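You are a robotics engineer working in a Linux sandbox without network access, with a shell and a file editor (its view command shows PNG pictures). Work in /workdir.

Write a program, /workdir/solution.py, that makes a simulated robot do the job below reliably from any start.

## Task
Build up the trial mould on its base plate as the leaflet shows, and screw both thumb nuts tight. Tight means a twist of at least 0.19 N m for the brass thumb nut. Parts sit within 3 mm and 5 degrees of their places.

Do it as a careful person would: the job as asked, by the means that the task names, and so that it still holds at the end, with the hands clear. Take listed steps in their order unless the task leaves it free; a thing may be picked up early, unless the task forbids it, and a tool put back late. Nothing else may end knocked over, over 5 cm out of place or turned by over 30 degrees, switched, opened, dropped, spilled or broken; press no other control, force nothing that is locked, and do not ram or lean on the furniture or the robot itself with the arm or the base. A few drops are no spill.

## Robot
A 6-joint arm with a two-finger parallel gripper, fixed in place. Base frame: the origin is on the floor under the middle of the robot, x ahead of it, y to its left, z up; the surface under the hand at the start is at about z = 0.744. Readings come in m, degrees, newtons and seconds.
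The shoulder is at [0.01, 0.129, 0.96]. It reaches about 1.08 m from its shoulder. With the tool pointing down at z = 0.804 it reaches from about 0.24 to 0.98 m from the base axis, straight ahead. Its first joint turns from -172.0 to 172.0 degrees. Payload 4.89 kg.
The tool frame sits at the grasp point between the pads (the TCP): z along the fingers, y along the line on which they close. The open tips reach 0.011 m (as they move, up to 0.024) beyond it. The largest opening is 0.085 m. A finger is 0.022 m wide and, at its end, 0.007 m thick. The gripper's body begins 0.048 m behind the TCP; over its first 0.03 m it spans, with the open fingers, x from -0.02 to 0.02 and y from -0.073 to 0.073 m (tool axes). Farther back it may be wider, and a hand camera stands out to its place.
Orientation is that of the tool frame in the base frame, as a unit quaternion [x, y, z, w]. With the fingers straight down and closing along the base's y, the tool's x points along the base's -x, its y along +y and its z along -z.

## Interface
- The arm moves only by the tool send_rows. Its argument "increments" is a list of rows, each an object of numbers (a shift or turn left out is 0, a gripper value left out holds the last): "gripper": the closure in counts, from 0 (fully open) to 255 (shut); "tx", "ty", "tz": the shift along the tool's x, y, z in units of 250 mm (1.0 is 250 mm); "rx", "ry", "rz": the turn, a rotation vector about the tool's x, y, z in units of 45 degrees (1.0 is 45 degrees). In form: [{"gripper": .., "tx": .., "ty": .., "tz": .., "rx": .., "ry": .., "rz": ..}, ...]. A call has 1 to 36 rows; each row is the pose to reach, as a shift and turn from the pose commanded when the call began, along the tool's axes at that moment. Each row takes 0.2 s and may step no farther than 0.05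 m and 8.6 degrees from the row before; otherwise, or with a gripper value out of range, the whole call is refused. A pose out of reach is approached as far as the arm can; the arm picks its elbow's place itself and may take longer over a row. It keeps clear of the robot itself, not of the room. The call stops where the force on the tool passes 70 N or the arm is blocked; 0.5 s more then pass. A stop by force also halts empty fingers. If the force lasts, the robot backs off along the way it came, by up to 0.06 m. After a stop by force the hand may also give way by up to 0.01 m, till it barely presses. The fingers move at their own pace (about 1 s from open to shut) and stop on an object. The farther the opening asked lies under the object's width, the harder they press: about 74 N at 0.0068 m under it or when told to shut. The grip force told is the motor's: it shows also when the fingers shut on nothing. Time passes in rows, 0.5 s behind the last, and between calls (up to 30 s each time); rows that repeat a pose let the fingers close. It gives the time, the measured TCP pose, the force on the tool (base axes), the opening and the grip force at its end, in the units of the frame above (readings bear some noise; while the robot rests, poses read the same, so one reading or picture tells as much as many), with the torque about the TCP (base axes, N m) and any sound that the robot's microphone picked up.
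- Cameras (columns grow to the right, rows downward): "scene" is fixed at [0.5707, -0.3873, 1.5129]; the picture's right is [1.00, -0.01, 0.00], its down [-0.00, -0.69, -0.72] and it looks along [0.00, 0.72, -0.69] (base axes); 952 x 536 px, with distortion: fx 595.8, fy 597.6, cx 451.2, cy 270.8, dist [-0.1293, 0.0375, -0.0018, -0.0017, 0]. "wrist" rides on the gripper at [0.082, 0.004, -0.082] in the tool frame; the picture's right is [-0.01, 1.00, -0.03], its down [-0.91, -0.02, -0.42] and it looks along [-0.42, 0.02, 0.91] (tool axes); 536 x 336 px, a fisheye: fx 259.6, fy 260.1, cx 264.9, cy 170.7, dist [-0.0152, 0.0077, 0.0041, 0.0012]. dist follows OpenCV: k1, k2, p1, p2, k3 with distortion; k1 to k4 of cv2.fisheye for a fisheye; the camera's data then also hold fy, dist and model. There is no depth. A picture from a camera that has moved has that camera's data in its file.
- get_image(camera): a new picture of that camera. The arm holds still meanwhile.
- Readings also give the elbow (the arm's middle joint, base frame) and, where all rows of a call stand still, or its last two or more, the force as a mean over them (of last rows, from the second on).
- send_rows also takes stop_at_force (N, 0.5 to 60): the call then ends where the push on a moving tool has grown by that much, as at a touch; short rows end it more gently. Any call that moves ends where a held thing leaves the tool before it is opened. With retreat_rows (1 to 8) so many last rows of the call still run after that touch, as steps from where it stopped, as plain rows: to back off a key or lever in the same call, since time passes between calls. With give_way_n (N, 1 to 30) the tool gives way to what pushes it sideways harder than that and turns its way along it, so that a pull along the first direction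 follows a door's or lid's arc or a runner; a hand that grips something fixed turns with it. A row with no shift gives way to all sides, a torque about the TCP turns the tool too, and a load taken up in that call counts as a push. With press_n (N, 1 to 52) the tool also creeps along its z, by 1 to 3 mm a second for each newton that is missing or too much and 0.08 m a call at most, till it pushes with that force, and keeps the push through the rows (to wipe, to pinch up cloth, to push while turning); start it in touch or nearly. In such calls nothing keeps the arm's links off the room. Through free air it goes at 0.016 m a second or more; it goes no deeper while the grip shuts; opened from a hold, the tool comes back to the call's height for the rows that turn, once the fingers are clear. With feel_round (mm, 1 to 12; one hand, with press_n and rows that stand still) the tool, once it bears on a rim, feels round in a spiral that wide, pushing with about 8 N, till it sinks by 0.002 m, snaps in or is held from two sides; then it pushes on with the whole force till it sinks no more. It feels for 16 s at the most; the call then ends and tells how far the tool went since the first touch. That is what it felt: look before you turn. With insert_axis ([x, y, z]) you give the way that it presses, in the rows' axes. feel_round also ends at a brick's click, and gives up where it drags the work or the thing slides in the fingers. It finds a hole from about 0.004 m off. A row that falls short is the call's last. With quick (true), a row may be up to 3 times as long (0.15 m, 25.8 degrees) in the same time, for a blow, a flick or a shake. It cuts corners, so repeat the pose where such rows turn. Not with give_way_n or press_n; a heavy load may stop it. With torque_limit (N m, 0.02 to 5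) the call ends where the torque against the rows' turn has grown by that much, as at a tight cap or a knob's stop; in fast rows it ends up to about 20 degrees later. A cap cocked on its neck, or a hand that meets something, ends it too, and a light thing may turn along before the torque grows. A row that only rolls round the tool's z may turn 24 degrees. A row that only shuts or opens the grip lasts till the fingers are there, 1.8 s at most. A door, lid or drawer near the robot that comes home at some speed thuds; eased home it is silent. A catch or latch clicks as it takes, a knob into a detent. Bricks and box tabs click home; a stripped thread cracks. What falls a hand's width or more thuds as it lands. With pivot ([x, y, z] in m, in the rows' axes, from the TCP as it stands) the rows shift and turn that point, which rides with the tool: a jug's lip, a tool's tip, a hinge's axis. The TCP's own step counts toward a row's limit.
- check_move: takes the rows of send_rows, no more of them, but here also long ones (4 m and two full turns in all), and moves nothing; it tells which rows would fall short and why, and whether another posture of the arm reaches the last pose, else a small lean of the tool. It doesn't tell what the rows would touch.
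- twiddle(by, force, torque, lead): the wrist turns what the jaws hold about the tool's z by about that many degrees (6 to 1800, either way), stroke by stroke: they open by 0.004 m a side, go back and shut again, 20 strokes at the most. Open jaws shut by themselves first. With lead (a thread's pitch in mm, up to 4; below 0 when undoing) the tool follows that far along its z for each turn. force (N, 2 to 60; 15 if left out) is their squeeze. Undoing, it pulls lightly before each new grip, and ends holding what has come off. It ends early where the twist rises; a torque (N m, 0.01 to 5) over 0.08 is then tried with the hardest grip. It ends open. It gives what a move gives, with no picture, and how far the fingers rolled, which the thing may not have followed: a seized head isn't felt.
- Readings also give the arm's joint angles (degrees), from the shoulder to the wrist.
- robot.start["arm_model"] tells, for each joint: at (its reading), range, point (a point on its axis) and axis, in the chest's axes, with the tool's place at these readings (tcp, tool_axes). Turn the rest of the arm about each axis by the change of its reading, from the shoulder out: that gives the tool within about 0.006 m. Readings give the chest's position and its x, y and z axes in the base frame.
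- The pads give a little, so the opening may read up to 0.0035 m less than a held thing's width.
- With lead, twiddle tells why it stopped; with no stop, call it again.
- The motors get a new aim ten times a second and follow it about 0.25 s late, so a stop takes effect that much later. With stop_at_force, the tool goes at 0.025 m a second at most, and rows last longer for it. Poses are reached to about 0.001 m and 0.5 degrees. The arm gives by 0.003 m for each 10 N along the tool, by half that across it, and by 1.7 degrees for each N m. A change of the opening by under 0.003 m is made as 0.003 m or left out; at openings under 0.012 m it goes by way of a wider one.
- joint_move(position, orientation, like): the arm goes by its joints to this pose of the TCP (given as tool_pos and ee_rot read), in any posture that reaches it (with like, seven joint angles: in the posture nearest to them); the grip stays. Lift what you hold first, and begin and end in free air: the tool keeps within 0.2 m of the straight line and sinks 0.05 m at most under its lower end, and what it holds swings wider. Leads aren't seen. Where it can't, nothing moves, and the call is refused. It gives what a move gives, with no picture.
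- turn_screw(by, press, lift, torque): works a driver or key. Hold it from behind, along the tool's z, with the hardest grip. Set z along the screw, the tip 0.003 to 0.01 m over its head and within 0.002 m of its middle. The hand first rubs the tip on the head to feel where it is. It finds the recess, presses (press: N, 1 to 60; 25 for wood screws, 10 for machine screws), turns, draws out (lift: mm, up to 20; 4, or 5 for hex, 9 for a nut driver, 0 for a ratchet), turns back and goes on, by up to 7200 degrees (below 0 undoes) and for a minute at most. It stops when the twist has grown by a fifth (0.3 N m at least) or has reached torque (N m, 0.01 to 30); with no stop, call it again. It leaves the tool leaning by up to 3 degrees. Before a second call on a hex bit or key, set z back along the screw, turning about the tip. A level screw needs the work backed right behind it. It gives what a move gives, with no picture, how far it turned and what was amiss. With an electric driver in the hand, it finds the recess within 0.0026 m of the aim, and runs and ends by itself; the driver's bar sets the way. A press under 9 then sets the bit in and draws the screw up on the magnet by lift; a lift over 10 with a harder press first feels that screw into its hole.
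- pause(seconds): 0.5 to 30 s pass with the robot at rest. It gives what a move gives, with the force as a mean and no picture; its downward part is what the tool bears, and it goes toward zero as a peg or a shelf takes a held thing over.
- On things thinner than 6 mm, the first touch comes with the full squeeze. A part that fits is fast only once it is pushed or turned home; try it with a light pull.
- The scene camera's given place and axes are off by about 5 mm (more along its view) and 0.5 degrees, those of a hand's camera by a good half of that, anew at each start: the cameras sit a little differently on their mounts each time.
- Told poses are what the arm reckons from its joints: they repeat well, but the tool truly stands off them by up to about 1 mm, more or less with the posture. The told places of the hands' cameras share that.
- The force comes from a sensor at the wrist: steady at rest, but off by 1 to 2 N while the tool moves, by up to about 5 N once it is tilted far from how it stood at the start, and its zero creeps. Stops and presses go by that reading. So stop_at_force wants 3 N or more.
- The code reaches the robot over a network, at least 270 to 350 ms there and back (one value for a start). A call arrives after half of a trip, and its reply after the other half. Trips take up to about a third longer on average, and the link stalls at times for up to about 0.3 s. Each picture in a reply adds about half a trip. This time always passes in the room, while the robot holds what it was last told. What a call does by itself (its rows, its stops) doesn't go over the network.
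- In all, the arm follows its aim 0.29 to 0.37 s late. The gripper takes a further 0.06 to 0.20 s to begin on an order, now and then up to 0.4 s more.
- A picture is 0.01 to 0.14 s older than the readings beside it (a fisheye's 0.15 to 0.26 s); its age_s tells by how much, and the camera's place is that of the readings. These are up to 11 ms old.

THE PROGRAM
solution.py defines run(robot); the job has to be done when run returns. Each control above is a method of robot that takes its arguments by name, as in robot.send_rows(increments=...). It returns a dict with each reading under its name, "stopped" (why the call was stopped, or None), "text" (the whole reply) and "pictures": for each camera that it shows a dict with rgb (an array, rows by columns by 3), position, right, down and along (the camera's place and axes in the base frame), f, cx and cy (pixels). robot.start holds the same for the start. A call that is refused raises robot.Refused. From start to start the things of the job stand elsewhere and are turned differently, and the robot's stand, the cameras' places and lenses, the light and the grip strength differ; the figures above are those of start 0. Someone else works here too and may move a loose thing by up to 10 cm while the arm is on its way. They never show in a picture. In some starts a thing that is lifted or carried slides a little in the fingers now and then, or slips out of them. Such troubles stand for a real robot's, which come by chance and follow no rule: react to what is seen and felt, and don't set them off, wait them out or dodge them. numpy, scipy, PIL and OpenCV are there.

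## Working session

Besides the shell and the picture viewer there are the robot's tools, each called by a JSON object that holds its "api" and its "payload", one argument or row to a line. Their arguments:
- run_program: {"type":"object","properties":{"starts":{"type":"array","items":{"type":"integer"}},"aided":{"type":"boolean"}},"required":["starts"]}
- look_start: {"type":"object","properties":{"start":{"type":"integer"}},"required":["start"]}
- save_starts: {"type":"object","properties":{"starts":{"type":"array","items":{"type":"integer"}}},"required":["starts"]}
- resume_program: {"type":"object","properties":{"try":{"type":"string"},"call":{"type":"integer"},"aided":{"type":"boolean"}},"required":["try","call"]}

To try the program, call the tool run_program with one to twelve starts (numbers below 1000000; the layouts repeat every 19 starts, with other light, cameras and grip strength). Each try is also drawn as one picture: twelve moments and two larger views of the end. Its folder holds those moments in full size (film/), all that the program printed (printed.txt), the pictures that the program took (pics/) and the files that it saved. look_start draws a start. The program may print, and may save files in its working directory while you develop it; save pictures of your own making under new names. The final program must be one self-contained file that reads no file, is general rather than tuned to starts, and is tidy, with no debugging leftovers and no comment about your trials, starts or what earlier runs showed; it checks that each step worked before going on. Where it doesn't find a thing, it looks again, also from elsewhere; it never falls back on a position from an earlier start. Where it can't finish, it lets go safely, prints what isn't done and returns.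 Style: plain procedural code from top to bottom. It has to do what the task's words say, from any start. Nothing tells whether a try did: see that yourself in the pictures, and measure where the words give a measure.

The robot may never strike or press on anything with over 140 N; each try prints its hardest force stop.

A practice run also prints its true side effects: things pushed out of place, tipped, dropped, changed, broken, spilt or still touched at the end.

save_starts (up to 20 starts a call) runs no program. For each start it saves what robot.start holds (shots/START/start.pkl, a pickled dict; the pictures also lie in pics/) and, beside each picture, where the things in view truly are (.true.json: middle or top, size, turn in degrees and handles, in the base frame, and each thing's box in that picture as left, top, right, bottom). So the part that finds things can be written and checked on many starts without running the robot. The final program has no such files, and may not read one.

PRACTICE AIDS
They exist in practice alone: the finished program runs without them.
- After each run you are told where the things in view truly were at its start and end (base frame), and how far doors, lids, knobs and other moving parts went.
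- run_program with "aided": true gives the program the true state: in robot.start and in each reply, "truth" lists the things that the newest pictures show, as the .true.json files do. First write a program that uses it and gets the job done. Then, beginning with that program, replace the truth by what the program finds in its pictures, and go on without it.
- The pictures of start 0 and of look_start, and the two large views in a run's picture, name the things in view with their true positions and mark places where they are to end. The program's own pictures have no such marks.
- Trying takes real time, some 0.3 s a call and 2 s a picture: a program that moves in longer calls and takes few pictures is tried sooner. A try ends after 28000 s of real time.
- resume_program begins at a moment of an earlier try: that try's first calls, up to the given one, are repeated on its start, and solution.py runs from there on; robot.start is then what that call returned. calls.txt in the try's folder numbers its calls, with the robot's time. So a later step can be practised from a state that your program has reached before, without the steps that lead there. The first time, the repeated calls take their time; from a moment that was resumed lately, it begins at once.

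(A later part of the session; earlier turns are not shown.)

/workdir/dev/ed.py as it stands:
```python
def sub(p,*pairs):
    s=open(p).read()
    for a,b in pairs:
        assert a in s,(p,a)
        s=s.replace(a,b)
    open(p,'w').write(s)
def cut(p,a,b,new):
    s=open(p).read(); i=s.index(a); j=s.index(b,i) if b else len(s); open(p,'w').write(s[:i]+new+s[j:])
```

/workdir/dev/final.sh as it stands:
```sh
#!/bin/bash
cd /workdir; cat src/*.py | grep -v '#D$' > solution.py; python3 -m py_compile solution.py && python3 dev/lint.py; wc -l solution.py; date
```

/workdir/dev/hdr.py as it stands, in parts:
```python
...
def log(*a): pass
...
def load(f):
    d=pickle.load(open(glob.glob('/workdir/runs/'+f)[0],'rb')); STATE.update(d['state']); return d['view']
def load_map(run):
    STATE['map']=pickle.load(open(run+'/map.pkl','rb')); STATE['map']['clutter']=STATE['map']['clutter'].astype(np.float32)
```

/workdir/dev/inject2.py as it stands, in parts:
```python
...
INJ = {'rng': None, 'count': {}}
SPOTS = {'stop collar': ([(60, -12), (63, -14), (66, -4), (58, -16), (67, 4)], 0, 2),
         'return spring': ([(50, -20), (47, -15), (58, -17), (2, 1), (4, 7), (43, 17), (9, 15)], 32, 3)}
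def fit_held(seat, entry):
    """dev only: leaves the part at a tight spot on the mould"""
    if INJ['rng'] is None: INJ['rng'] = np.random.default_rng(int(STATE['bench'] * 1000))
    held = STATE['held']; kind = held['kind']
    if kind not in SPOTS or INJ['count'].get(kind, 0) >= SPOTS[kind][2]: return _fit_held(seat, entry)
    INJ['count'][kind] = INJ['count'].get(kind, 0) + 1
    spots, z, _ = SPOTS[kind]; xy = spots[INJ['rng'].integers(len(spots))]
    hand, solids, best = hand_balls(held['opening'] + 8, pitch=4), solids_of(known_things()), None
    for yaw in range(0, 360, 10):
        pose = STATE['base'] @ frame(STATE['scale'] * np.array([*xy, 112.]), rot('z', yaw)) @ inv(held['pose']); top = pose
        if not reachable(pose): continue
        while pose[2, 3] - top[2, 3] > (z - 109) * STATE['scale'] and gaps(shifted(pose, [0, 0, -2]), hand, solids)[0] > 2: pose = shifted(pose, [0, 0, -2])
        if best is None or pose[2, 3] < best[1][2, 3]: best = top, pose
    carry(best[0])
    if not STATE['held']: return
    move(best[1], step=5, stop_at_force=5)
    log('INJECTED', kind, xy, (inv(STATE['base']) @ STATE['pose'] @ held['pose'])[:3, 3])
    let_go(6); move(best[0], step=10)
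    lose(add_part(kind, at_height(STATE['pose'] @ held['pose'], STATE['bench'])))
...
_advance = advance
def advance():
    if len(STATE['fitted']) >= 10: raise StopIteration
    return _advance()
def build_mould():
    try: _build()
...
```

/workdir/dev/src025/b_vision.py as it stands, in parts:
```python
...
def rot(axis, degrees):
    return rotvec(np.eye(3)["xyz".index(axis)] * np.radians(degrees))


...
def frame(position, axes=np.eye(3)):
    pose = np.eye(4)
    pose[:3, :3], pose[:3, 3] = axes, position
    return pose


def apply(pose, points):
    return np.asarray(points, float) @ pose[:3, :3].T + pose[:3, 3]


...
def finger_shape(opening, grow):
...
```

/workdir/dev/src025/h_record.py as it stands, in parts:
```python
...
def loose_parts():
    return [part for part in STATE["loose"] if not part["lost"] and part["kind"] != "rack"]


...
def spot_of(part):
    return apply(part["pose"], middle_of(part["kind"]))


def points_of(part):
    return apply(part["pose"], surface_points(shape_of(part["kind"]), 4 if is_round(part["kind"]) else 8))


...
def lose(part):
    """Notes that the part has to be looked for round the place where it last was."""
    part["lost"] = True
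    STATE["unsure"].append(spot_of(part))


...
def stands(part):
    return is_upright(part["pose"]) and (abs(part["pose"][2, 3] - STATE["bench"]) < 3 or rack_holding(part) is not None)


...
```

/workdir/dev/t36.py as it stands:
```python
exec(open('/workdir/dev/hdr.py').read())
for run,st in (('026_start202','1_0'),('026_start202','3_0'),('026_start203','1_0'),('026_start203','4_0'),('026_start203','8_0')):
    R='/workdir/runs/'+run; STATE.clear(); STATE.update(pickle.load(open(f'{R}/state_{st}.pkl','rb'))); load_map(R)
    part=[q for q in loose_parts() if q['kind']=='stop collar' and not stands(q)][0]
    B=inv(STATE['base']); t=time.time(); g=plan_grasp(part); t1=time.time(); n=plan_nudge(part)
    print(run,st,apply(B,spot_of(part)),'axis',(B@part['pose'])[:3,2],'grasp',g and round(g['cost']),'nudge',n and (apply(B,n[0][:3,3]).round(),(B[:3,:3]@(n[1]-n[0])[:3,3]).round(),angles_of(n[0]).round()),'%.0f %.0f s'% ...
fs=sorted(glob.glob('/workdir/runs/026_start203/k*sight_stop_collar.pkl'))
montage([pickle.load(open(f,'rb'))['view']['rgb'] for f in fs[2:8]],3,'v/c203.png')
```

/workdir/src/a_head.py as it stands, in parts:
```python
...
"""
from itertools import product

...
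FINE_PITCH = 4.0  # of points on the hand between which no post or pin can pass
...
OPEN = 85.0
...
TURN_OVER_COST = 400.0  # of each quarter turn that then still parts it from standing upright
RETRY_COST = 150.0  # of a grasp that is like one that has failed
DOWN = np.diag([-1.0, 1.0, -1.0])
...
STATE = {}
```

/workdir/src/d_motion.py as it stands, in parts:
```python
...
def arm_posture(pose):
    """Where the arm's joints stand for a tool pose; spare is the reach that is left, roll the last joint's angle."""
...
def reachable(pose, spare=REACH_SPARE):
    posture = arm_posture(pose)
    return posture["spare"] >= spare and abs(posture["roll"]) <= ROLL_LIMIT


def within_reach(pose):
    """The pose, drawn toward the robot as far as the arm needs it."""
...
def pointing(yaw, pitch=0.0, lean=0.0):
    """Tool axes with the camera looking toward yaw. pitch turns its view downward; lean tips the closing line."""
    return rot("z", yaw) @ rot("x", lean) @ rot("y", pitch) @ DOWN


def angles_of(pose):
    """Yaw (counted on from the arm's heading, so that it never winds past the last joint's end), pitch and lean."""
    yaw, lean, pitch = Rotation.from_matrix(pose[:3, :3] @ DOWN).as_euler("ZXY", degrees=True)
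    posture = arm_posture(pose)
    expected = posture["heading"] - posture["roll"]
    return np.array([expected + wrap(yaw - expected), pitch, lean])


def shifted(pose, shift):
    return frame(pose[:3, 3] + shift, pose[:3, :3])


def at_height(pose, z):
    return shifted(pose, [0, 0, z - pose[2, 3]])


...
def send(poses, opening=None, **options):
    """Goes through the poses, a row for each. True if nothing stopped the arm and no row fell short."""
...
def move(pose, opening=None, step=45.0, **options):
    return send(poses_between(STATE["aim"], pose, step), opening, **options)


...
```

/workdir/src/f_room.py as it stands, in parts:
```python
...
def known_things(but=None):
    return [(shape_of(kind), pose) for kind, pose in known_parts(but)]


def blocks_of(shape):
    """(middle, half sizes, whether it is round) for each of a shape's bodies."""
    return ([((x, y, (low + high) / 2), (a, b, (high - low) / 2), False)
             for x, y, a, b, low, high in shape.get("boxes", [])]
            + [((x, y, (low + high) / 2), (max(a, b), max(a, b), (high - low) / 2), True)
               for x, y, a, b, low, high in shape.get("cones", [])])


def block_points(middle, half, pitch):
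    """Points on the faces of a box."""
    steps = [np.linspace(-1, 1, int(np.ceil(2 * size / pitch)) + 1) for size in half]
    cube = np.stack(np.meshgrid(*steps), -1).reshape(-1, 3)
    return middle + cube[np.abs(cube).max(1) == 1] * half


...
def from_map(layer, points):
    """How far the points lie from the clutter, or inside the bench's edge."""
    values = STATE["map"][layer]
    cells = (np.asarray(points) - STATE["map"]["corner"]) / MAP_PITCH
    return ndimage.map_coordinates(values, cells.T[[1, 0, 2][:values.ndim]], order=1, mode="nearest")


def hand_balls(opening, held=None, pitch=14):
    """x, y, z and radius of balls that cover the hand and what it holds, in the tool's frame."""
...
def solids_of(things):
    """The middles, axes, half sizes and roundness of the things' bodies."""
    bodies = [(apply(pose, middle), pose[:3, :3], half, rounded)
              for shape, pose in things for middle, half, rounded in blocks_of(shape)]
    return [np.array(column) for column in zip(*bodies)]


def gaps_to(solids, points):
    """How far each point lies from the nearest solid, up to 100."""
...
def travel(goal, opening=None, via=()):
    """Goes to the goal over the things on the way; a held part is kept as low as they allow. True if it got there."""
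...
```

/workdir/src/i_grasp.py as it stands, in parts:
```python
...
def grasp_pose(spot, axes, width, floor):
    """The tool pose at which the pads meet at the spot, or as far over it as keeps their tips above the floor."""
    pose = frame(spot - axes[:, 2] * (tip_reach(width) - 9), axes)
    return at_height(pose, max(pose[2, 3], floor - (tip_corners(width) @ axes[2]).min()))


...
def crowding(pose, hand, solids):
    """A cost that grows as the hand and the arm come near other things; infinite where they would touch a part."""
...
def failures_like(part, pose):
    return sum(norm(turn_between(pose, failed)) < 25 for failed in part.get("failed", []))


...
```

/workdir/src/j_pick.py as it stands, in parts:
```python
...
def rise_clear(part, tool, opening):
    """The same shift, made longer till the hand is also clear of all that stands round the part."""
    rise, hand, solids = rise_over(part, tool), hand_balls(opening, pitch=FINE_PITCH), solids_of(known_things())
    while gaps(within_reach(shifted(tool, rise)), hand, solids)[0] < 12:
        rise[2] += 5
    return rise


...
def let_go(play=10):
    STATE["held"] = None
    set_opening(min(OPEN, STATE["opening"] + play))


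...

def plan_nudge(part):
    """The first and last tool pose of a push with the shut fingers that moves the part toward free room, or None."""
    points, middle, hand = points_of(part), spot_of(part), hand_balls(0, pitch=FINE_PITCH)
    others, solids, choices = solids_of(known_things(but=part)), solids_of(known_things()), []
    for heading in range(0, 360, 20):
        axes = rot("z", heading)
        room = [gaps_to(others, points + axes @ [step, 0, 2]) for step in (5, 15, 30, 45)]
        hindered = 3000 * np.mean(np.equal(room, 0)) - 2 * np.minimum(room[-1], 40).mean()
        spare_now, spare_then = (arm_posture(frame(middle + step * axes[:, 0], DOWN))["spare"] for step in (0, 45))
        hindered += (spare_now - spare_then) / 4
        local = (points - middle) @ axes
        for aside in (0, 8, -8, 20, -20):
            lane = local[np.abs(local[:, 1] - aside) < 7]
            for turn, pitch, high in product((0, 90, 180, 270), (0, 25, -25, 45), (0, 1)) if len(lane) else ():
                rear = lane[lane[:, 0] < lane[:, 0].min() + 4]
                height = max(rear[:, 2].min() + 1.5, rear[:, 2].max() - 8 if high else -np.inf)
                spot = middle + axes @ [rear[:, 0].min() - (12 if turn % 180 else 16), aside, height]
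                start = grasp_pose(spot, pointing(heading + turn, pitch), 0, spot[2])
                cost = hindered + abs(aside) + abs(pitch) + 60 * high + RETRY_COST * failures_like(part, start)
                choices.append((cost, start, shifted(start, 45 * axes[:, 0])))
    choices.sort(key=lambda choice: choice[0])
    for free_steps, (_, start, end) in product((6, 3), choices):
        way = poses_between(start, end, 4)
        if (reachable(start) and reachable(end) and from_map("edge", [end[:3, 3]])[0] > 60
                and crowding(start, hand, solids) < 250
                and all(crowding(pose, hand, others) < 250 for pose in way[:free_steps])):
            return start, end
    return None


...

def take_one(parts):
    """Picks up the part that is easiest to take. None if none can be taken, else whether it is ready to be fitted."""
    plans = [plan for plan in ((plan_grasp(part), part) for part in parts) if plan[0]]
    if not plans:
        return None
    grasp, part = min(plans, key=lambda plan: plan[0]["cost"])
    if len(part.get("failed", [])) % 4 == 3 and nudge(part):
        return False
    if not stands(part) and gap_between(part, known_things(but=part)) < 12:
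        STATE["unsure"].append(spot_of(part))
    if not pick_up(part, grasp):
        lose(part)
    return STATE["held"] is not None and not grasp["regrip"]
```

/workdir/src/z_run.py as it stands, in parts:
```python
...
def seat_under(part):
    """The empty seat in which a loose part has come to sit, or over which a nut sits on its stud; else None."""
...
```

```bash
cd /workdir; python3 - <<'E'
exec(open('dev/ed.py').read())
cut('src/j_pick.py','def plan_nudge','def take_one','''def push_choices(part):
    """(cost, heading, spot to push at) for pushes that take the part toward free room."""
    points, middle, others = points_of(part), spot_of(part), solids_of(known_things(but=part))
    for heading in range(0, 360, 20):
        axes = rot("z", heading)
        if from_map("edge", [middle + 45 * axes[:, 0]])[0] < 60:
            continue
        room = [gaps_to(others, points + axes @ [step, 0, 2]) for step in (5, 15, 30, 45)]
        hindered = 3000 * np.mean(np.equal(room, 0)) - 2 * np.minimum(room[-1], 40).mean()
        spare_now, spare_then = (arm_posture(frame(middle + step * axes[:, 0], DOWN))["spare"] for step in (0, 45))
        hindered += (spare_now - spare_then) / 4
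        local = (points - middle) @ axes
        for aside in (0, 8, -8, 20, -20):
            lane = local[np.abs(local[:, 1] - aside) < 7]
            if len(lane):
                rear = lane[:, 0].min()
                heights = lane[lane[:, 0] < rear + 4, 2]
                yield hindered + abs(aside), heading, middle + axes @ [rear, aside, heights.min() + 1.5]
                if np.ptp(heights) > 12:
                    yield hindered + abs(aside) + 60, heading, middle + axes @ [rear, aside, heights.max() - 5]


def push_start(spot, heading, axes, finger):
    """The tool pose just short of the spot, for a push with the shut fingers (0) or with one open finger (1, -1)."""
    opening, forward = OPEN * abs(finger), rot("z", heading)[:, 0]
    pose = grasp_pose(spot + finger * (OPEN / 2 + 4) * axes[:, 1], axes, opening, spot[2])
    tips = np.vstack([block_points(middle, half, 4) for middle, half, _ in blocks_of(finger_shape(opening, 0))
                      if middle[2] > -20])
    tips = apply(pose, tips[finger * tips[:, 1] <= 0]) - spot
    return shifted(pose, -((tips[tips[:, 2] < 10] @ forward).max() + 3) * forward)


def plan_nudge(part):
    """The opening and the tool's poses for a push with the finger tips, or None."""
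    others, solids = solids_of(known_things(but=part)), solids_of(known_things())
    hands = [hand_balls(opening, pitch=FINE_PITCH) for opening in (0, OPEN)]
    choices = [(cost + abs(pitch) + 30 * abs(finger), spot, heading, pointing(heading + turn, pitch), finger)
               for cost, heading, spot in push_choices(part) for pitch in (0, 25, -25, -38, 45, 56)
               for turn, finger in product((0, 90, 180, 270), (0, 1, -1)) if not (finger and turn % 180)]
    least, plan = np.inf, None
    for cost, spot, heading, axes, finger in sorted(choices, key=lambda choice: choice[0]):
        cost += RETRY_COST * failures_like(part, frame(spot, axes))
        if cost >= least or not reachable(frame(spot, axes)):
            continue
        start, hand = push_start(spot, heading, axes, finger), hands[abs(finger)]
        if reachable(shifted(start, [0, 0, 50])) and crowding(start, hand, solids) < 250:
            way = (shifted(start, rot("z", heading) @ [step, 0, 0]) for step in range(0, 46, 3))
            way = list(takewhile(lambda pose: reachable(pose) and crowding(pose, hand, others) < 250, way))
            cost += 25 * max(0, 9 - len(way))
            if len(way) > 3 and cost < least:
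                least, plan = cost, (OPEN * abs(finger), way)
    return plan


def nudge(part):
    """Pushes a part that can't be gripped a little way. False if there is no room for that either."""
    plan = plan_nudge(part)
    if plan:
        opening, way = plan
        log('NUDGE', part['kind'], opening, angles_of(way[0]), STATE['base'][:3, :3].T @ (way[-1] - way[0])[:3, 3])  #D
        part.setdefault("failed", []).append(way[0])
        over = within_reach(shifted(way[0], rise_clear(part, way[0], opening)))
        if travel(over, opening) and move(way[0], step=5, stop_at_force=6):
            send(way[1:], stop_at_force=12)
        log('  pushed', (STATE['pose'] - way[0])[:3, 3])  #D
        move(within_reach(at_height(STATE["aim"], over[2, 3])), step=5, stop_at_force=25)
        lose(part)
    return plan is not None


''')
sub('src/a_head.py',('import product','import product, takewhile'))
sub('dev/t36.py',("(apply(B,n[0][:3,3]).round(),(B[:3,:3]@(n[1]-n[0])[:3,3]).round(),angles_of(n[0]).round())","(n[0],(B[:3,:3]@(n[1][-1]-n[1][0])[:3,3]).round(),angles_of(n[1][0]).round())"))
E
export OMP_NUM_THREADS=1 OPENBLAS_NUM_THREADS=1; python3 dev/t36.py; timeout 400 python3 dev/t32.py spring0
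```

```text
026_start202 1_0 [69.26 -0.22  5.  ] axis [ 0. -0.  1.] grasp 310 nudge (85.0, array([-21., -11.,  -0.]), array([-20.,  25.,   0.])) 5 3 s
026_start202 3_0 [69.23 -0.26  4.98] axis [ 0. -0.  1.] grasp None nudge (85.0, array([-21., -11.,  -0.]), array([-20.,  25.,   0.])) 4 2 s
026_start203 1_0 [61.75 -7.14  7.62] axis [-0.75 -0.66 -0.  ] grasp 634 nudge (85.0, array([ -1., -15.,  -0.]), array([40., 25.,  0.])) 15 9 s
026_start203 4_0 [61.47 -6.81  7.85] axis [-0.76 -0.65 -0.  ] grasp 682 nudge (85.0, array([ 1., 15.,  0.]), array([-140.,   25.,    0.])) 18 6 s
026_start203 8_0 [61.47 -7.26  7.83] axis [-0.75 -0.67  0.  ] grasp 657 nudge (85.0, array([ -1., -15.,  -0.]), array([-140.,  -25.,    0.])) 17 7 s
('return spring', 0, 32, 60, 24) g g g g g g g g g g g g g g g g max 10s
('return spring', 0, 0, 100, 38) g g g g g g g g g g g g g n(75,-4) g g max 15s
```

```bash
cd /workdir; python3 - <<'E'
exec(open('dev/ed.py').read())
sub('dev/inject2.py',
("[(60, -12), (63, -14), (66, -4), (58, -16), (67, 4)]","[(63, -14), (66, -8), (71, 0), (67, 4)]"),
("[(50, -20), (47, -15), (58, -17), (2, 1), (4, 7), (43, 17), (9, 15)], 32, 3","[(37, -12), (47, -15), (33, 0), (76, 0)], 32, 2"),
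("    let_go(6);","    INJ['push'] = INJ['count'][kind] == 1\n    let_go(6);"),
("    return _advance()\n","""    odd = [p for p in loose_parts() if not stands(p) and seat_under(p) is None]
    if INJ.pop('push', False) and odd and nudge(odd[0]): return True
    return _advance()
"""))
E
export OMP_NUM_THREADS=1 OPENBLAS_NUM_THREADS=1; python3 dev/t31.py; dev/final.sh; dev/build.sh dev/dbg.py dev/inject2.py; sed -n 112,140p src/e_survey.py
```

```text
2 retainer plate cost 0->0 regrip False->False rise+5 0.0s 0.0s
4 stop collar cost 42->79 regrip False->False rise+0 0.3s 0.4s
unused globals {'run'}
2146 solution.py
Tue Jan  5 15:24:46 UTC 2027
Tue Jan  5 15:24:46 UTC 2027
    """Lists the rack and the parts anew; those that the views don't show count as lost."""
    kinds = ["rack"] + [kind for kind, places, _, _ in STEPS for _ in places]
    STATE["loose"] = [{"kind": kind, "pose": STATE["base"], "lost": True} for kind in kinds]
    take_stock(views, KIT_HALF)


def close_views():
    """Pictures of the bare base plate from all round and from near by."""
    middle, hand, solids, views = apply(STATE["base"], [0, 0, 25]), hand_balls(OPEN), solids_of(known_things()), []
    sides = ((160, 20, 0), (110, 0, 15), (55, 25, 0), (0, -20, 0), (0, 10, 20), (-55, 0, -20), (-130, 20, 0))
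    for turn, pitch, lean in sides:
        pose = viewing_pose(middle, 240, pointing(heading_to(middle) + turn, pitch, lean))
        pose = within_reach(at_height(pose, max(pose[2, 3], STATE["bench"] + 165)))
        while min(gaps(pose, hand, solids)) < 20:
            pose = within_reach(shifted(pose, [0, 0, 20]))
        travel(pose, OPEN)
        views.append(look())
    for turn in (0, 180):
        over = frame(middle + [0, 0, 125], pointing(yaw_of(STATE["base"]) + turn))
        for pose in (over, shifted(over, [0, 0, -105])):
            if gaps(pose, hand, solids)[1] > 10:
                travel(pose, 40)
                views.append(look())
    return views


def clutter_views():
    """(spot, two pictures that show its height against the bench) for each thing that the arm has to reach over."""
    shoulder, pairs = STATE["arm"]["shoulder"], []
```

{"api": "run_program", "payload": {
  "starts": [208,203,209,211,202,206]
}}

```text
start 208: the program ran to its end; ended at 1308 s after 597 calls; force stops 0; side effects: none; picture: runs/027_start208/film.png
truly, at the start (base frame, m): black ejector plate middle [0.309, 0.839, 0.746], turned -107.0 degrees; red retainer plate middle [0.252, 0.695, 0.745], turned 155.0 degrees; silver core plate middle [0.257, 0.543, 0.75], turned -43.0 degrees; ejector pin middle [0.679, 0.512, 0.787], turned -66.0 degrees; ejector pin middle [0.702, 0.487, 0.787], turned 47.0 degrees; ejector pin middle [0.725, 0.462, 0.787], turned -136.0 degrees; ejector pin middle [0.748, 0.438, 0.787], turned -153.0 degrees; brass stop collar middle [0.704, 0.268, 0.745], turned -112.0 degrees; blue return spring middle [0.553, 0.4, 0.753], turned -105.0 degrees; grey riser block middle [0.522, 0.701, 0.769], turned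 -120.0 degrees; copper core insert middle [0.439, 0.459, 0.75], turned -149.0 degrees; black leader pin middle [0.578, 0.312, 0.764], turned 153.0 degrees; brass stop collar middle [0.574, 0.245, 0.745], turned -100.0 degrees; blue return spring middle [0.532, 0.293, 0.753], turned -52.0 degrees; grey riser block middle [0.624, 0.599, 0.769], turned 179.0 degrees; copper core insert middle [0.597, 0.443, 0.75], turned 152.0 degrees
truly, at the end (base frame, m): black ejector plate middle [0.474, 0.584, 0.771], turned 140.0 degrees; red retainer plate middle [0.474, 0.583, 0.782], turned 140.0 degrees; silver core plate middle [0.257, 0.543, 0.75], turned -43.0 degrees; ejector pin middle [0.449, 0.589, 0.808], turned 12.0 degrees; ejector pin middle [0.484, 0.56, 0.808], turned 133.0 degrees; ejector pin middle [0.5, 0.578, 0.808], turned -51.0 degrees; ejector pin middle [0.464, 0.607, 0.808], turned -68.0 degrees; blue return spring middle [0.513, 0.551, 0.8], turned -145.0 degrees; grey riser block middle [0.522, 0.701, 0.769], turned -120.0 degrees; copper core insert middle [0.439, 0.459, 0.75], turned -149.0 degrees; black leader pin middle [0.578, 0.312, 0.764], turned 153.0 degrees; blue return spring middle [0.433, 0.617, 0.8], turned -157.0 degrees; grey riser block middle [0.624, 0.599, 0.769], turned 179.0 degrees; copper core insert middle [0.597, 0.443, 0.75], turned 152.0 degrees; black leader pin middle [0.662, 0.418, 0.764], turned 154.0 degrees; brass thumb nut middle [0.709, 0.389, 0.748], turned -59.0 degrees
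Not fitted: riser block, riser block, core plate, core insert, core insert, thumb nut, thumb nut, leader pin, leader pin

start 203: the program ran to its end; ended at 1389 s after 667 calls; force stops 0; side effects: none; picture: runs/027_start203/film.png
truly, at the start (base frame, m): black ejector plate middle [0.676, 0.64, 0.744], turned -87.0 degrees; red retainer plate middle [0.498, 0.673, 0.743], turned -32.0 degrees; silver core plate middle [0.377, 0.518, 0.748], turned 99.0 degrees; ejector pin middle [0.735, 0.333, 0.783], turned 141.0 degrees; ejector pin middle [0.759, 0.312, 0.783], turned 155.0 degrees; ejector pin middle [0.783, 0.291, 0.783], turned -122.0 degrees; ejector pin middle [0.807, 0.27, 0.783], turned -138.0 degrees; brass stop collar middle [0.927, 0.311, 0.743], turned -66.0 degrees; blue return spring middle [0.853, 0.158, 0.75], turned -52.0 degrees; grey riser block middle [0.77, 0.535, 0.766], turned 108.0 degrees; copper core insert middle [0.569, 0.367, 0.748], turned 67.0 degrees; black leader pin middle [0.734, 0.486, 0.761], turned -147.0 degrees; brass stop collar middle [0.66, 0.513, 0.743], turned -85.0 degrees; blue return spring middle [0.978, 0.189, 0.75], turned -59.0 degrees; grey riser block middle [0.657, 0.246, 0.766], turned 92.0 degrees; copper core insert middle [0.731, 0.227, 0.748], turned -57.0 degrees
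truly, at the end (base frame, m): red retainer plate middle [0.632, 0.447, 0.779], turned -46.0 degrees; silver core plate middle [0.377, 0.518, 0.748], turned 99.0 degrees; ejector pin middle [0.654, 0.439, 0.803], turned 46.0 degrees; ejector pin middle [0.638, 0.423, 0.803], turned -119.0 degrees; ejector pin middle [0.608, 0.455, 0.803], turned -27.0 degrees; ejector pin middle [0.624, 0.47, 0.803], turned 137.0 degrees; blue return spring middle [0.598, 0.482, 0.796], turned -36.0 degrees; grey riser block middle [0.77, 0.535, 0.766], turned 108.0 degrees; copper core insert middle [0.569, 0.367, 0.748], turned 67.0 degrees; black leader pin middle [0.734, 0.486, 0.761], turned -147.0 degrees; blue return spring middle [0.665, 0.411, 0.796], turned -83.0 degrees; grey riser block middle [0.657, 0.246, 0.766], turned 92.0 degrees; copper core insert middle [0.731, 0.227, 0.748], turned -57.0 degrees; black leader pin middle [0.614, 0.192, 0.761], turned 24.0 degrees; brass thumb nut middle [0.426, 0.37, 0.746], turned 103.0 degrees; brass thumb nut middle [0.768, 0.053, 0.746], turned 27.0 degrees
Not fitted: riser block, riser block, core plate, core insert, core insert, thumb nut, thumb nut, leader pin, leader pin

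start 209: the program ran to its end; ended at 1426 s after 654 calls; force stops 0; side effects: none; picture: runs/027_start209/film.png
truly, at the start (base frame, m): black ejector plate middle [0.362, 0.584, 0.75], turned -37.0 degrees; red retainer plate middle [0.447, 0.707, 0.749], turned 40.0 degrees; silver core plate middle [0.313, 0.488, 0.755], turned 132.0 degrees; ejector pin middle [0.736, 0.281, 0.793], turned 93.0 degrees; ejector pin middle [0.766, 0.263, 0.793], turned 162.0 degrees; ejector pin middle [0.796, 0.245, 0.793], turned 74.0 degrees; ejector pin middle [0.826, 0.227, 0.793], turned 97.0 degrees; brass stop collar middle [0.751, 0.012, 0.749], turned 4.0 degrees; blue return spring middle [0.677, 0.478, 0.758], turned 135.0 degrees; grey riser block middle [0.529, 0.632, 0.775], turned 171.0 degrees; copper core insert middle [0.908, 0.113, 0.755], turned -110.0 degrees; black leader pin middle [0.888, 0.296, 0.769], turned 161.0 degrees; brass stop collar middle [0.646, 0.259, 0.749], turned -18.0 degrees; blue return spring middle [0.495, 0.223, 0.758], turned -99.0 degrees; grey riser block middle [0.52, 0.302, 0.775], turned 56.0 degrees; copper core insert middle [0.706, 0.144, 0.755], turned 73.0 degrees
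truly, at the end (base frame, m): black ejector plate middle [0.556, 0.395, 0.777], turned -46.0 degrees; red retainer plate middle [0.556, 0.395, 0.789], turned -46.0 degrees; silver core plate middle [0.313, 0.488, 0.755], turned 132.0 degrees; ejector pin middle [0.564, 0.369, 0.816], turned -173.0 degrees; ejector pin middle [0.548, 0.421, 0.816], turned 77.0 degrees; ejector pin middle [0.581, 0.386, 0.816], turned -12.0 degrees; ejector pin middle [0.531, 0.403, 0.816], turned -169.0 degrees; blue return spring middle [0.519, 0.433, 0.807], turned -31.0 degrees; grey riser block middle [0.529, 0.632, 0.775], turned 171.0 degrees; copper core insert middle [0.908, 0.113, 0.755], turned -110.0 degrees; black leader pin middle [0.888, 0.296, 0.769], turned 161.0 degrees; blue return spring middle [0.593, 0.357, 0.807], turned 34.0 degrees; grey riser block middle [0.52, 0.302, 0.775], turned 56.0 degrees; copper core insert middle [0.706, 0.144, 0.755], turned 73.0 degrees; black leader pin middle [0.823, 0.384, 0.769], turned -67.0 degrees; brass thumb nut middle [0.753, 0.188, 0.753], turned 144.0 degrees
Not fitted: riser block, riser block, core plate, core insert, core insert, thumb nut, thumb nut, leader pin, leader pin

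start 211: the program ran to its end; ended at 3601 s after 1388 calls; force stops 0; side effects: none; picture: runs/027_start211/film.png
truly, at the start (base frame, m): black ejector plate middle [0.411, 0.757, 0.755], turned 130.0 degrees; red retainer plate middle [0.541, 0.612, 0.754], turned 131.0 degrees; silver core plate middle [0.226, 0.679, 0.759], turned -52.0 degrees; ejector pin middle [0.691, 0.383, 0.796], turned -27.0 degrees; ejector pin middle [0.718, 0.362, 0.796], turned -14.0 degrees; ejector pin middle [0.744, 0.341, 0.796], turned 49.0 degrees; ejector pin middle [0.77, 0.32, 0.796], turned -136.0 degrees; brass stop collar middle [0.73, 0.468, 0.754], turned 95.0 degrees; blue return spring middle [0.617, 0.518, 0.762], turned -13.0 degrees; grey riser block middle [0.594, 0.314, 0.778], turned 114.0 degrees; copper core insert middle [0.524, 0.218, 0.759], turned 28.0 degrees; black leader pin middle [0.657, 0.18, 0.773], turned -65.0 degrees; brass stop collar middle [0.698, 0.483, 0.754], turned -142.0 degrees; blue return spring middle [0.716, 0.288, 0.762], turned -179.0 degrees; grey riser block middle [0.353, 0.507, 0.778], turned -110.0 degrees; copper core insert middle [0.386, 0.4, 0.759], turned 35.0 degrees
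truly, at the end (base frame, m): black ejector plate middle [0.532, 0.475, 0.781], turned 132.0 degrees; red retainer plate middle [0.532, 0.475, 0.791], turned 132.0 degrees; silver core plate middle [0.226, 0.679, 0.759], turned -52.0 degrees; ejector pin middle [0.526, 0.5, 0.817], turned 53.0 degrees; ejector pin middle [0.556, 0.465, 0.817], turned -113.0 degrees; ejector pin middle [0.538, 0.45, 0.817], turned 129.0 degrees; ejector pin middle [0.508, 0.484, 0.817], turned -46.0 degrees; blue return spring middle [0.574, 0.418, 0.778], turned -107.0 degrees; grey riser block middle [0.594, 0.314, 0.778], turned 114.0 degrees; copper core insert middle [0.524, 0.218, 0.759], turned 28.0 degrees; black leader pin middle [0.657, 0.18, 0.773], turned -65.0 degrees; blue return spring middle [0.716, 0.288, 0.762], turned -179.0 degrees; grey riser block middle [0.353, 0.507, 0.778], turned -110.0 degrees; copper core insert middle [0.386, 0.4, 0.759], turned 35.0 degrees; black leader pin middle [0.936, 0.272, 0.773], turned -174.0 degrees; brass thumb nut middle [0.594, 0.132, 0.757], turned 52.0 degrees
Not fitted: return spring, return spring, riser block, riser block, core plate, core insert, core insert, thumb nut, thumb nut, leader pin, leader pin

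start 202: the program ran to its end; ended at 1652 s after 747 calls; force stops 0; side effects: none; picture: runs/027_start202/film.png
truly, at the start (base frame, m): black ejector plate middle [0.453, 0.78, 0.746], turned -51.0 degrees; red retainer plate middle [0.576, 0.824, 0.745], turned -84.0 degrees; silver core plate middle [0.273, 0.739, 0.75], turned 113.0 degrees; ejector pin middle [0.769, 0.499, 0.786], turned 108.0 degrees; ejector pin middle [0.793, 0.478, 0.786], turned 140.0 degrees; ejector pin middle [0.818, 0.457, 0.786], turned -51.0 degrees; ejector pin middle [0.843, 0.437, 0.786], turned 126.0 degrees; brass stop collar middle [0.506, 0.465, 0.745], turned 71.0 degrees; blue return spring middle [0.697, 0.716, 0.753], turned 66.0 degrees; grey riser block middle [0.711, 0.45, 0.769], turned 18.0 degrees; copper core insert middle [0.833, 0.363, 0.751], turned 60.0 degrees; black leader pin middle [0.643, 0.65, 0.763], turned -177.0 degrees; brass stop collar middle [0.516, 0.5, 0.745], turned 110.0 degrees; blue return spring middle [0.649, 0.244, 0.753], turned -162.0 degrees; grey riser block middle [0.426, 0.52, 0.769], turned -57.0 degrees; copper core insert middle [1.005, 0.39, 0.751], turned 105.0 degrees
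truly, at the end (base frame, m): black ejector plate middle [0.607, 0.574, 0.771], turned -48.0 degrees; red retainer plate middle [0.607, 0.574, 0.782], turned -49.0 degrees; silver core plate middle [0.273, 0.739, 0.75], turned 113.0 degrees; ejector pin middle [0.614, 0.55, 0.807], turned 178.0 degrees; ejector pin middle [0.584, 0.582, 0.807], turned -139.0 degrees; ejector pin middle [0.63, 0.565, 0.807], turned 31.0 degrees; ejector pin middle [0.601, 0.597, 0.807], turned -153.0 degrees; blue return spring middle [0.64, 0.537, 0.799], turned 158.0 degrees; grey riser block middle [0.711, 0.449, 0.769], turned 18.0 degrees; copper core insert middle [0.833, 0.363, 0.751], turned 60.0 degrees; black leader pin middle [0.643, 0.65, 0.763], turned -177.0 degrees; blue return spring middle [0.574, 0.611, 0.799], turned 27.0 degrees; grey riser block middle [0.426, 0.52, 0.769], turned -57.0 degrees; copper core insert middle [1.005, 0.39, 0.751], turned 105.0 degrees; black leader pin middle [0.747, 0.348, 0.763], turned 72.0 degrees; brass thumb nut middle [0.606, 0.265, 0.748], turned 98.0 degrees
Not fitted: riser block, riser block, core plate, core insert, core insert, thumb nut, thumb nut, leader pin, leader pin

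start 206: the program ran to its end; ended at 2835 s after 1148 calls; force stops 0; side effects: none; picture: runs/027_start206/film.png
truly, at the start (base frame, m): black ejector plate middle [0.314, 0.688, 0.755], turned 122.0 degrees; red retainer plate middle [0.49, 0.716, 0.754], turned 151.0 degrees; silver core plate middle [0.214, 0.645, 0.759], turned -56.0 degrees; ejector pin middle [0.621, 0.311, 0.797], turned -123.0 degrees; ejector pin middle [0.654, 0.3, 0.797], turned -163.0 degrees; ejector pin middle [0.686, 0.289, 0.797], turned -136.0 degrees; ejector pin middle [0.719, 0.278, 0.797], turned -18.0 degrees; brass stop collar middle [0.521, 0.3, 0.754], turned -173.0 degrees; blue return spring middle [0.664, 0.471, 0.762], turned 163.0 degrees; grey riser block middle [0.276, 0.439, 0.779], turned 80.0 degrees; copper core insert middle [0.626, 0.545, 0.76], turned -83.0 degrees; black leader pin middle [0.706, 0.147, 0.773], turned 132.0 degrees; brass stop collar middle [0.86, 0.296, 0.754], turned 72.0 degrees; blue return spring middle [0.427, 0.395, 0.762], turned 107.0 degrees; grey riser block middle [0.562, 0.24, 0.779], turned 82.0 degrees; copper core insert middle [0.565, 0.164, 0.76], turned -166.0 degrees
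truly, at the end (base frame, m): black ejector plate middle [0.514, 0.481, 0.781], turned 132.0 degrees; red retainer plate middle [0.514, 0.481, 0.793], turned -48.0 degrees; silver core plate middle [0.214, 0.645, 0.759], turned -56.0 degrees; ejector pin middle [0.521, 0.456, 0.819], turned -42.0 degrees; ejector pin middle [0.49, 0.49, 0.819], turned -73.0 degrees; ejector pin middle [0.538, 0.472, 0.819], turned 135.0 degrees; ejector pin middle [0.508, 0.506, 0.819], turned 72.0 degrees; blue return spring middle [0.55, 0.443, 0.811], turned -69.0 degrees; grey riser block middle [0.276, 0.439, 0.779], turned 80.0 degrees; copper core insert middle [0.626, 0.545, 0.76], turned -83.0 degrees; black leader pin middle [0.706, 0.147, 0.773], turned 132.0 degrees; blue return spring middle [0.479, 0.52, 0.811], turned -167.0 degrees; grey riser block middle [0.562, 0.24, 0.779], turned 82.0 degrees; copper core insert middle [0.565, 0.164, 0.76], turned -166.0 degrees; black leader pin middle [0.508, 0.356, 0.773], turned 103.0 degrees; brass thumb nut middle [0.694, 0.211, 0.757], turned 133.0 degrees
Not fitted: riser block, riser block, core plate, core insert, core insert, thumb nut, thumb nut, leader pin, leader pin
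```

```bash
cd /workdir; cat > dev/B <<'E'
#!/bin/bash
for d in /workdir/runs/$1*; do echo "== ${d##*/}"; grep -E "INJECTED|BLOCKED|STUCK|NUDGE|pushed|DROPPED|STRAY|NO GRASP|SEARCH|in tool|set down| stray " $d/log.txt | awk '/ stray /{last=$0; next} /STRAY|NUDGE|NO GRASP/{if(last){sub(/.*tilt/,"@",last); print last; last=""}} /STRAY/{s=1} /in tool/{if(!s)next; s=0} {print}' | sed -E 's/^ *[0-9.]+ //; s/ +/ /g; s/\.[0-9]*//g; s/STRAY \[[^]]*\]//; s/stop collar/col/; s/return spring/spr/; s/(set down) .*/\1/; s/in tool \[[^]]*\]//; s/(width [0-9]+ of [0-9]+).*/\1/; s/\[ /[/g; s/ +/ /g' | cut -c1-60 | paste -sd'|' ; done
E
chmod +x dev/B; dev/B 027
```

```text
== 027_start202
INJECTED col (66, -8) [62 -7 84]|@ 92 [81 -1 9]|NUDGE col 0 [-30 25 -0] [8 -25 -0]| pushed [-12 -23 1]|@ 89 [84 -10 9]|pick col [148 -22 0 ] cost 237 open 26| width 18 of 18|set down|INJECTED col (67, 4) [63 4 62]|@ 89 [120 36 -5]|pick col [-47 -15 -0 ] cost 839 open 22| BLOCKED [0 -0 7]|@ 93 [120 36 -5]|pick col [131 15 0] cost 657 open 22| width 9 of 9|set down|@ 91 [133 -91 -6]|pick col [-121 -15 0 ] cost 122 open 33| width 18 of 18|set down|set down|INJECTED spr (33, 0) [31 -0 79]|@ 0 [31 0 43 ]|NUDGE spr 85 [40 0 0] [-1 -44 -0]| pushed [-15 -14 2 ]|@ 0 [39 -7 43]|pick spr [-30 0 0 ] cost 146 open 24| width 16 of 16|set down|INJECTED spr (47, -15) [44 -14 54]|@ 0 [44 -14 43]|pick spr [43 -29 -0 ] cost 551 open 21| width 17 of 16|set down
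== 027_start203
INJECTED col (67, 4) [63 3 61]|@ 1 [64 -0 4]|NUDGE col 85 [-0 25 0] [-10 -10 -0]| pushed [-14 -0 0]|@ 2 [61 -4 4]|pick col [-40 -7 0 ] cost 155 open 32| width 17 of 18|set down|INJECTED col (71, 0) [67 -0 52]|@ 1 [62 -1 4 ]|pick col [-63 -0 -0 ] cost 196 open 32| width 17 of 18|set down|INJECTED spr (33, 0) [31 0 76]|@ 1 [32 -2 42]|NUDGE spr 85 [-140 25 0] [1 23 0]| pushed [18 14 0]|@ 1 [33 3 42]|pick spr [-46 0 0 ] cost 145 open 30| width 16 of 16|set down|INJECTED spr (33, 0) [30 0 76]|@ 1 [31 1 42]|pick spr [-50 0 0 ] cost 152 open 30| width 16 of 16|set down
== 027_start206
INJECTED col (63, -14) [63 -13 26 ]|@ 177 [65 -12 4 ]|NUDGE col 85 [-140 25 0] [0 20 0]| pushed [15 13 0]|@ 1 [66 2 5]|pick col [-58 -7 -0] cost 147 open 34| width 20 of 19|set down|INJECTED col (63, -14) [63 -13 26]|@ 178 [64 -13 4]|pick col [-71 -10 0 ] cost 175 open 27| width 19 of 19|set down|set down|INJECTED spr (37, -12) [37 -12 58]|@ 0 [36 -12 45]|NUDGE spr 85 [40 0 0] [0 14 0 ]| pushed [10 9 0]|@ 1 [34 -2 45]|pick spr [-50 0 0 ] cost 162 open 32| width 17 of 17|set down|INJECTED spr (76, 0) [76 0 58]|@ 0 [76 0 13]|NO GRASP ['spr']|NUDGE spr 0 [40 25 0] [-0 -20 -0]| pushed [-15 -12 0]|@ 1 [75 -4 13]|NO GRASP ['spr']|NUDGE spr 0 [-30 45 0] [5 -17 0 ]| pushed [-8 -15 -0]|@ 1 [73 -5 13]|NO GRASP ['spr']|NUDGE spr 0 [-140 -25 0] [-0 -14 -0 ]| pushed [-10 -9 0]|@ 1 [72 -6 13]|NO GRASP ['spr']|NUDGE spr 0 [-70 56 0] [-4 -11 -0]| pushed [-11 -4 -0]|@ 1 [72 -5 13]|NO GRASP ['spr']|NUDGE spr 0 [40 25 0] [-0 -14 -0 ]| pushed [-11 -9 0]|@ 0 [71 -6 13]|NO GRASP ['spr']|NUDGE spr 85 [20 45 0] [-3 -8 -0]| pushed [-7 -2 0]|@ 1 [71 -6 13]|NO GRASP ['spr']|NUDGE spr 0 [-140 -25 0] [-0 -11 -0 ]| pushed [-9 -7 -0]|@ 0 [71 -6 13]|NO GRASP ['spr']|NUDGE spr 0 [-70 56 0] [-4 -11 -0]| pushed [-11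 -3 -0]|@ 1 [71 -6 13]|NO GRASP ['spr']|NUDGE spr 85 [-0 25 0] [-8 -8 -0]| pushed [-4 0 0]|@ 90 [81 -2 8]|NO GRASP ['spr']|NUDGE spr 85 [180 -25 0] [30 33 0]| pushed [45 -0 -0]|@ 90 [81 -2 7]|NO GRASP ['spr']|NUDGE spr 0 [-50 25 0] [1 44 0]| pushed [33 29 -0]|@ 90 [83 2 8]|NO GRASP ['spr']|NUDGE spr 0 [150 0 0] [-9 28 -0 ]| pushed [4 6 1]|@ 90 [83 2 8]|NO GRASP ['spr']|NUDGE spr 0 [-30 0 0] [-8 25 -0 ]| pushed [4 6 1]|@ 89 [83 2 8]|NO GRASP ['spr']|NUDGE spr 0 [130 -25 0] [1 32 0]| pushed [9 6 2]|@ 90 [85 3 8]|pick spr [-26 44 0 ] cost 397 open 38| width 19 of 17|set down
== 027_start208
DROPPED col [635 338 65] 0|INJECTED col (63, -14) [62 -13 30]|@ 2 [60 -13 4]|pick col [-75 -10 0 ] cost 156 open 26| width 19 of 19|set down|INJECTED spr (33, 0) [32 -0 82 ]|@ 0 [31 -0 45]|NUDGE spr 85 [80 25 0] [11 -20 -0]| pushed [-3 -23 0 ]|@ 0 [36 -7 45]|pick spr [-31 0 0 ] cost 174 open 31| width 17 of 17|set down|INJECTED spr (33, 0) [32 0 81]|@ 1 [31 -0 45]|pick spr [-105 -7 0 ] cost 204 open 31| width 7 of 17|@ 0 [36 -8 45]|pick spr [-27 0 0 ] cost 180 open 24| width 17 of 17|set down
== 027_start209
INJECTED col (67, 4) [69 4 67]|@ 0 [71 1 5]|NUDGE col 85 [40 25 0] [-1 -23 0]| pushed [-18 -14 0 ]|@ 0 [68 -14 5]|pick col [-72 -15 -0 ] cost 175 open 27| width 20 of 20|set down|INJECTED col (67, 4) [69 4 67]|@ 1 [69 1 5]|pick col [-50 -7 -0 ] cost 168 open 34| width 20 of 20|set down|INJECTED spr (37, -12) [38 -12 59]|@ 0 [38 -12 46]|NUDGE spr 85 [20 25 0] [-7 -16 0]| pushed [-16 -5 0]|@ 0 [37 -15 46]|pick spr [-47 3 -0 ] cost 176 open 25| width 17 of 18|set down|INJECTED spr (47, -15) [48 -15 59]|@ 0 [48 -15 47]|pick spr [-18 0 -0 ] cost 514 open 25| width 18 of 18|set down
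== 027_start211
INJECTED col (71, 0) [70 0 56]|@ 180 [70 -0 4]|NUDGE col 85 [40 45 0] [-0 -23 -0]| pushed [-18 -14 1]|@ 2 [76 -2 4]|pick col [19 22 0 ] cost 544 open 23| width 18 of 19|set down|INJECTED col (67, 4) [66 4 64]|@ 179 [65 5 4]|pick col [-50 -7 -0 ] cost 185 open 33| width 19 of 19|set down|INJECTED spr (76, 0) [74 0 56]|@ 1 [75 0 12 ]|NUDGE spr 0 [40 25 0] [-0 -20 -0]| pushed [-15 -12 1]|@ 1 [75 -3 13]|NO GRASP ['spr']|NUDGE spr 0 [-140 -25 0] [-0 -17 -0]| pushed [-12 -10 1]|@ 1 [75 -3 12]|NO GRASP ['spr']|NUDGE spr 0 [-30 45 0] [5 -17 -0]| pushed [-7 -14 0]|@ 0 [74 -3 13 ]|NO GRASP ['spr']|NUDGE spr 0 [130 -38 0] [-0 -17 -0]| pushed [-13 -11 0 ]|@ 1 [73 -3 12]|NO GRASP ['spr']|NUDGE spr 0 [-30 45 0] [5 -17 -0]| pushed [-9 -16 -0]|@ 1 [70 -6 13]|NO GRASP ['spr']|NUDGE spr 0 [-70 56 0] [-3 -8 -0]| pushed [-8 -3 0]|@ 1 [70 -6 12]|NO GRASP ['spr']|NUDGE spr 85 [20 45 0] [-3 -8 -0]| pushed [-7 -2 0]|@ 0 [70 -6 12]|NUDGE spr 0 [40 25 0] [-0 -11 -0]| pushed [-8 -7 -0]|@ 1 [70 -6 13]|NO GRASP ['spr']|NUDGE spr 0 [-140 -25 0] [-0 -11 -0]| pushed [-9 -7 0]|@ 1 [70 -6 12]|NO GRASP ['spr']|NUDGE spr 0 [-70 56 0] [-4 -11 -0]| pushed [-11 -4 -0]|@ 1 [70 -6 13 ]|NO GRASP ['spr']|NUDGE spr 0 [-0 25 0] [-8 -8 -0]| pushed [-11 0 -0]|@ 0 [70 -6 13]|NUDGE spr 85 [180 -25 0] [-8 -8 -0]| pushed [-3 0 0 ]|@ 143 [72 -0 16 ]|NO GRASP ['spr']|NUDGE spr 85 [80 25 0] [16 -21 -0]| pushed [-5 -26 0]|@ 37 [72 -0 16]|NO GRASP ['spr']|NUDGE spr 85 [-100 -25 0] [9 -11 -0]| pushed [-2 -14 0 ]|@ 37 [72 -0 16]|NO GRASP ['spr']|NUDGE spr 85 [-100 0 0] [7 -9 -0]| pushed [-1 -12 0]|@ 143 [72 -0 16]|NO GRASP ['spr']|NUDGE spr 85 [80 25 0] [7 -9 -0]| pushed [-1 -11 0]|@ 143 [72 -0 16]|NO GRASP ['spr']|NUDGE spr 85 [-100 -25 0] [9 -11 -0]| pushed [-2 -14 0]|@ 143 [72 -0 16]|NO GRASP ['spr']|NUDGE spr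 85 [80 0 0] [7 -9 -0]| pushed [-1 -12 0]|@ 37 [72 -0 16]|NO GRASP ['spr']|NUDGE spr 85 [-100 0 0] [5 -7 -0]| pushed [-1 -9 0]|@ 143 [72 -0 16]|NO GRASP ['spr']|NUDGE spr 0 [130 -38 0] [-0 -8 -0]| pushed [-6 -5 0]|@ 143 [72 -0 16]|NO GRASP ['spr']|NUDGE spr 85 [80 0 0] [5 -7 -0]| pushed [-0 -9 0]|@ 143 [72 -0 16]|NO GRASP ['spr']|NUDGE spr 85 [80 25 0] [7 -9 -0]| pushed [-1 -11 0 ]|@ 143 [72 -0 16]|NO GRASP ['spr']|NUDGE spr 85 [-100 -25 0] [7 -9 -0]| pushed [-1 -11 0]|@ 36 [72 -0 16]|NO GRASP ['spr']|NUDGE spr 0 [40 25 0] [-0 -11 -0]| pushed [-8 -6 0 ]|@ 37 [72 -0 16]|NO GRASP ['spr']|NUDGE spr 0 [-140 -25 0] [-0 -11 -0]| pushed [-8 -7 0]|@ 37 [72 -0 16]|NO GRASP ['spr']|NUDGE spr 0 [-70 56 0] [-9 -22 -0]| pushed [-20 -9 1]|@ 0 [74 4 13]|NO GRASP ['spr']|NUDGE spr 85 [60 45 0] [6 -19 -0]| pushed [-10 -18 -0]|@ 0 [72 -0 13]|NO GRASP ['spr']|NUDGE spr 0 [-30 45 0] [6 -19 -0]| pushed [-9 -18 -0 ]|@ 2 [70 -4 12]|NO GRASP ['spr']|NUDGE spr 85 [20 45 0] [-4 -11 -0]| pushed [-9 -4 1]
```

```bash
cd /workdir; python3 - <<'E'
exec(open('dev/ed.py').read())
sub('src/j_pick.py',
('''for pushes that take the part toward free room."""''','''for pushes that take the part toward free room, in a new direction."""'''),
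('''        hindered += (spare_now - spare_then) / 4
''','''        hindered += (spare_now - spare_then) / 4 + RETRY_COST * failures_like(part, frame(middle, axes))
'''),
('''        cost += RETRY_COST * failures_like(part, frame(spot, axes))
''',''),
('''"""The opening and the tool's poses for''','''"""The heading, the opening and the tool's poses for'''),
('''cost, (OPEN * abs(finger), way)''','''cost, (heading, OPEN * abs(finger), way)'''),
('''        opening, way = plan''','''        heading, opening, way = plan'''),
('''.append(way[0])''','''.append(frame(spot_of(part), rot("z", heading)))'''))
sub('src/a_head.py',('of a grasp that is like one','of a grasp or push that is like one'))
E
cat > dev/t38.py <<'E'
exec(open('/workdir/dev/hdr.py').read())
R='/workdir/runs/027_start211'
for f in sorted(glob.glob(R+'/state_*_8.pkl'),key=lambda f:int(f.split('_')[-2]))[1:3]:
    STATE.clear(); STATE.update(pickle.load(open(f,'rb'))); load_map(R); B=inv(STATE['base'])
    part=[q for q in loose_parts() if not stands(q)][0]; part['failed']=[]; out=[]
    for k in range(7):
        h,o,w=plan_nudge(part); part['failed'].append(frame(spot_of(part),rot('z',h))); out.append(str((B[:3,:3]@(w[-1]-w[0])[:3,3])[:2].round()))
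    print(apply(B,spot_of(part)).round(),' '.join(out))
E
export OMP_NUM_THREADS=1 OPENBLAS_NUM_THREADS=1; timeout 500 python3 dev/t38.py; dev/final.sh; diff dev/v025.py solution.py | grep -c '^[<>]'; awk 'length>120' solution.py; grep -nE "log\(|keep\(|open\(|pickle|truth|#D" solution.py
```

```text
[76.  0. 13.] [ -1. -21.] [ -1. -21.] [-3.  9.] [ -1. -21.] [-14. -16.] [-3.  9.] [ -1. -21.]
[76. -4. 13.] [ -1. -18.] [-3.  9.] [ -1. -18.] [-3.  9.] [-12. -13.] [ -1. -18.] [-3.  9.]
unused globals {'run'}
2145 solution.py
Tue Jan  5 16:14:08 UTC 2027
152
449:        redder, bluer = np.log(r / g * bench[1] / bench[0]), np.log(b / g * bench[1] / bench[2])
1179:        logs = np.log(cv2.GaussianBlur(view["rgb"].astype(np.float32), (0, 0), 0.7) + 12)
1210:    odd, logs = unlike_bench(view) * (1 - 0.55 * clutter_mask(view)), np.log(smooth_image(view) + 12)
1244:        total, count = total + shown * np.log(evidence + 0.05) - 0.3 * (1 - shown), count + 0.3 + 0.7 * shown
```

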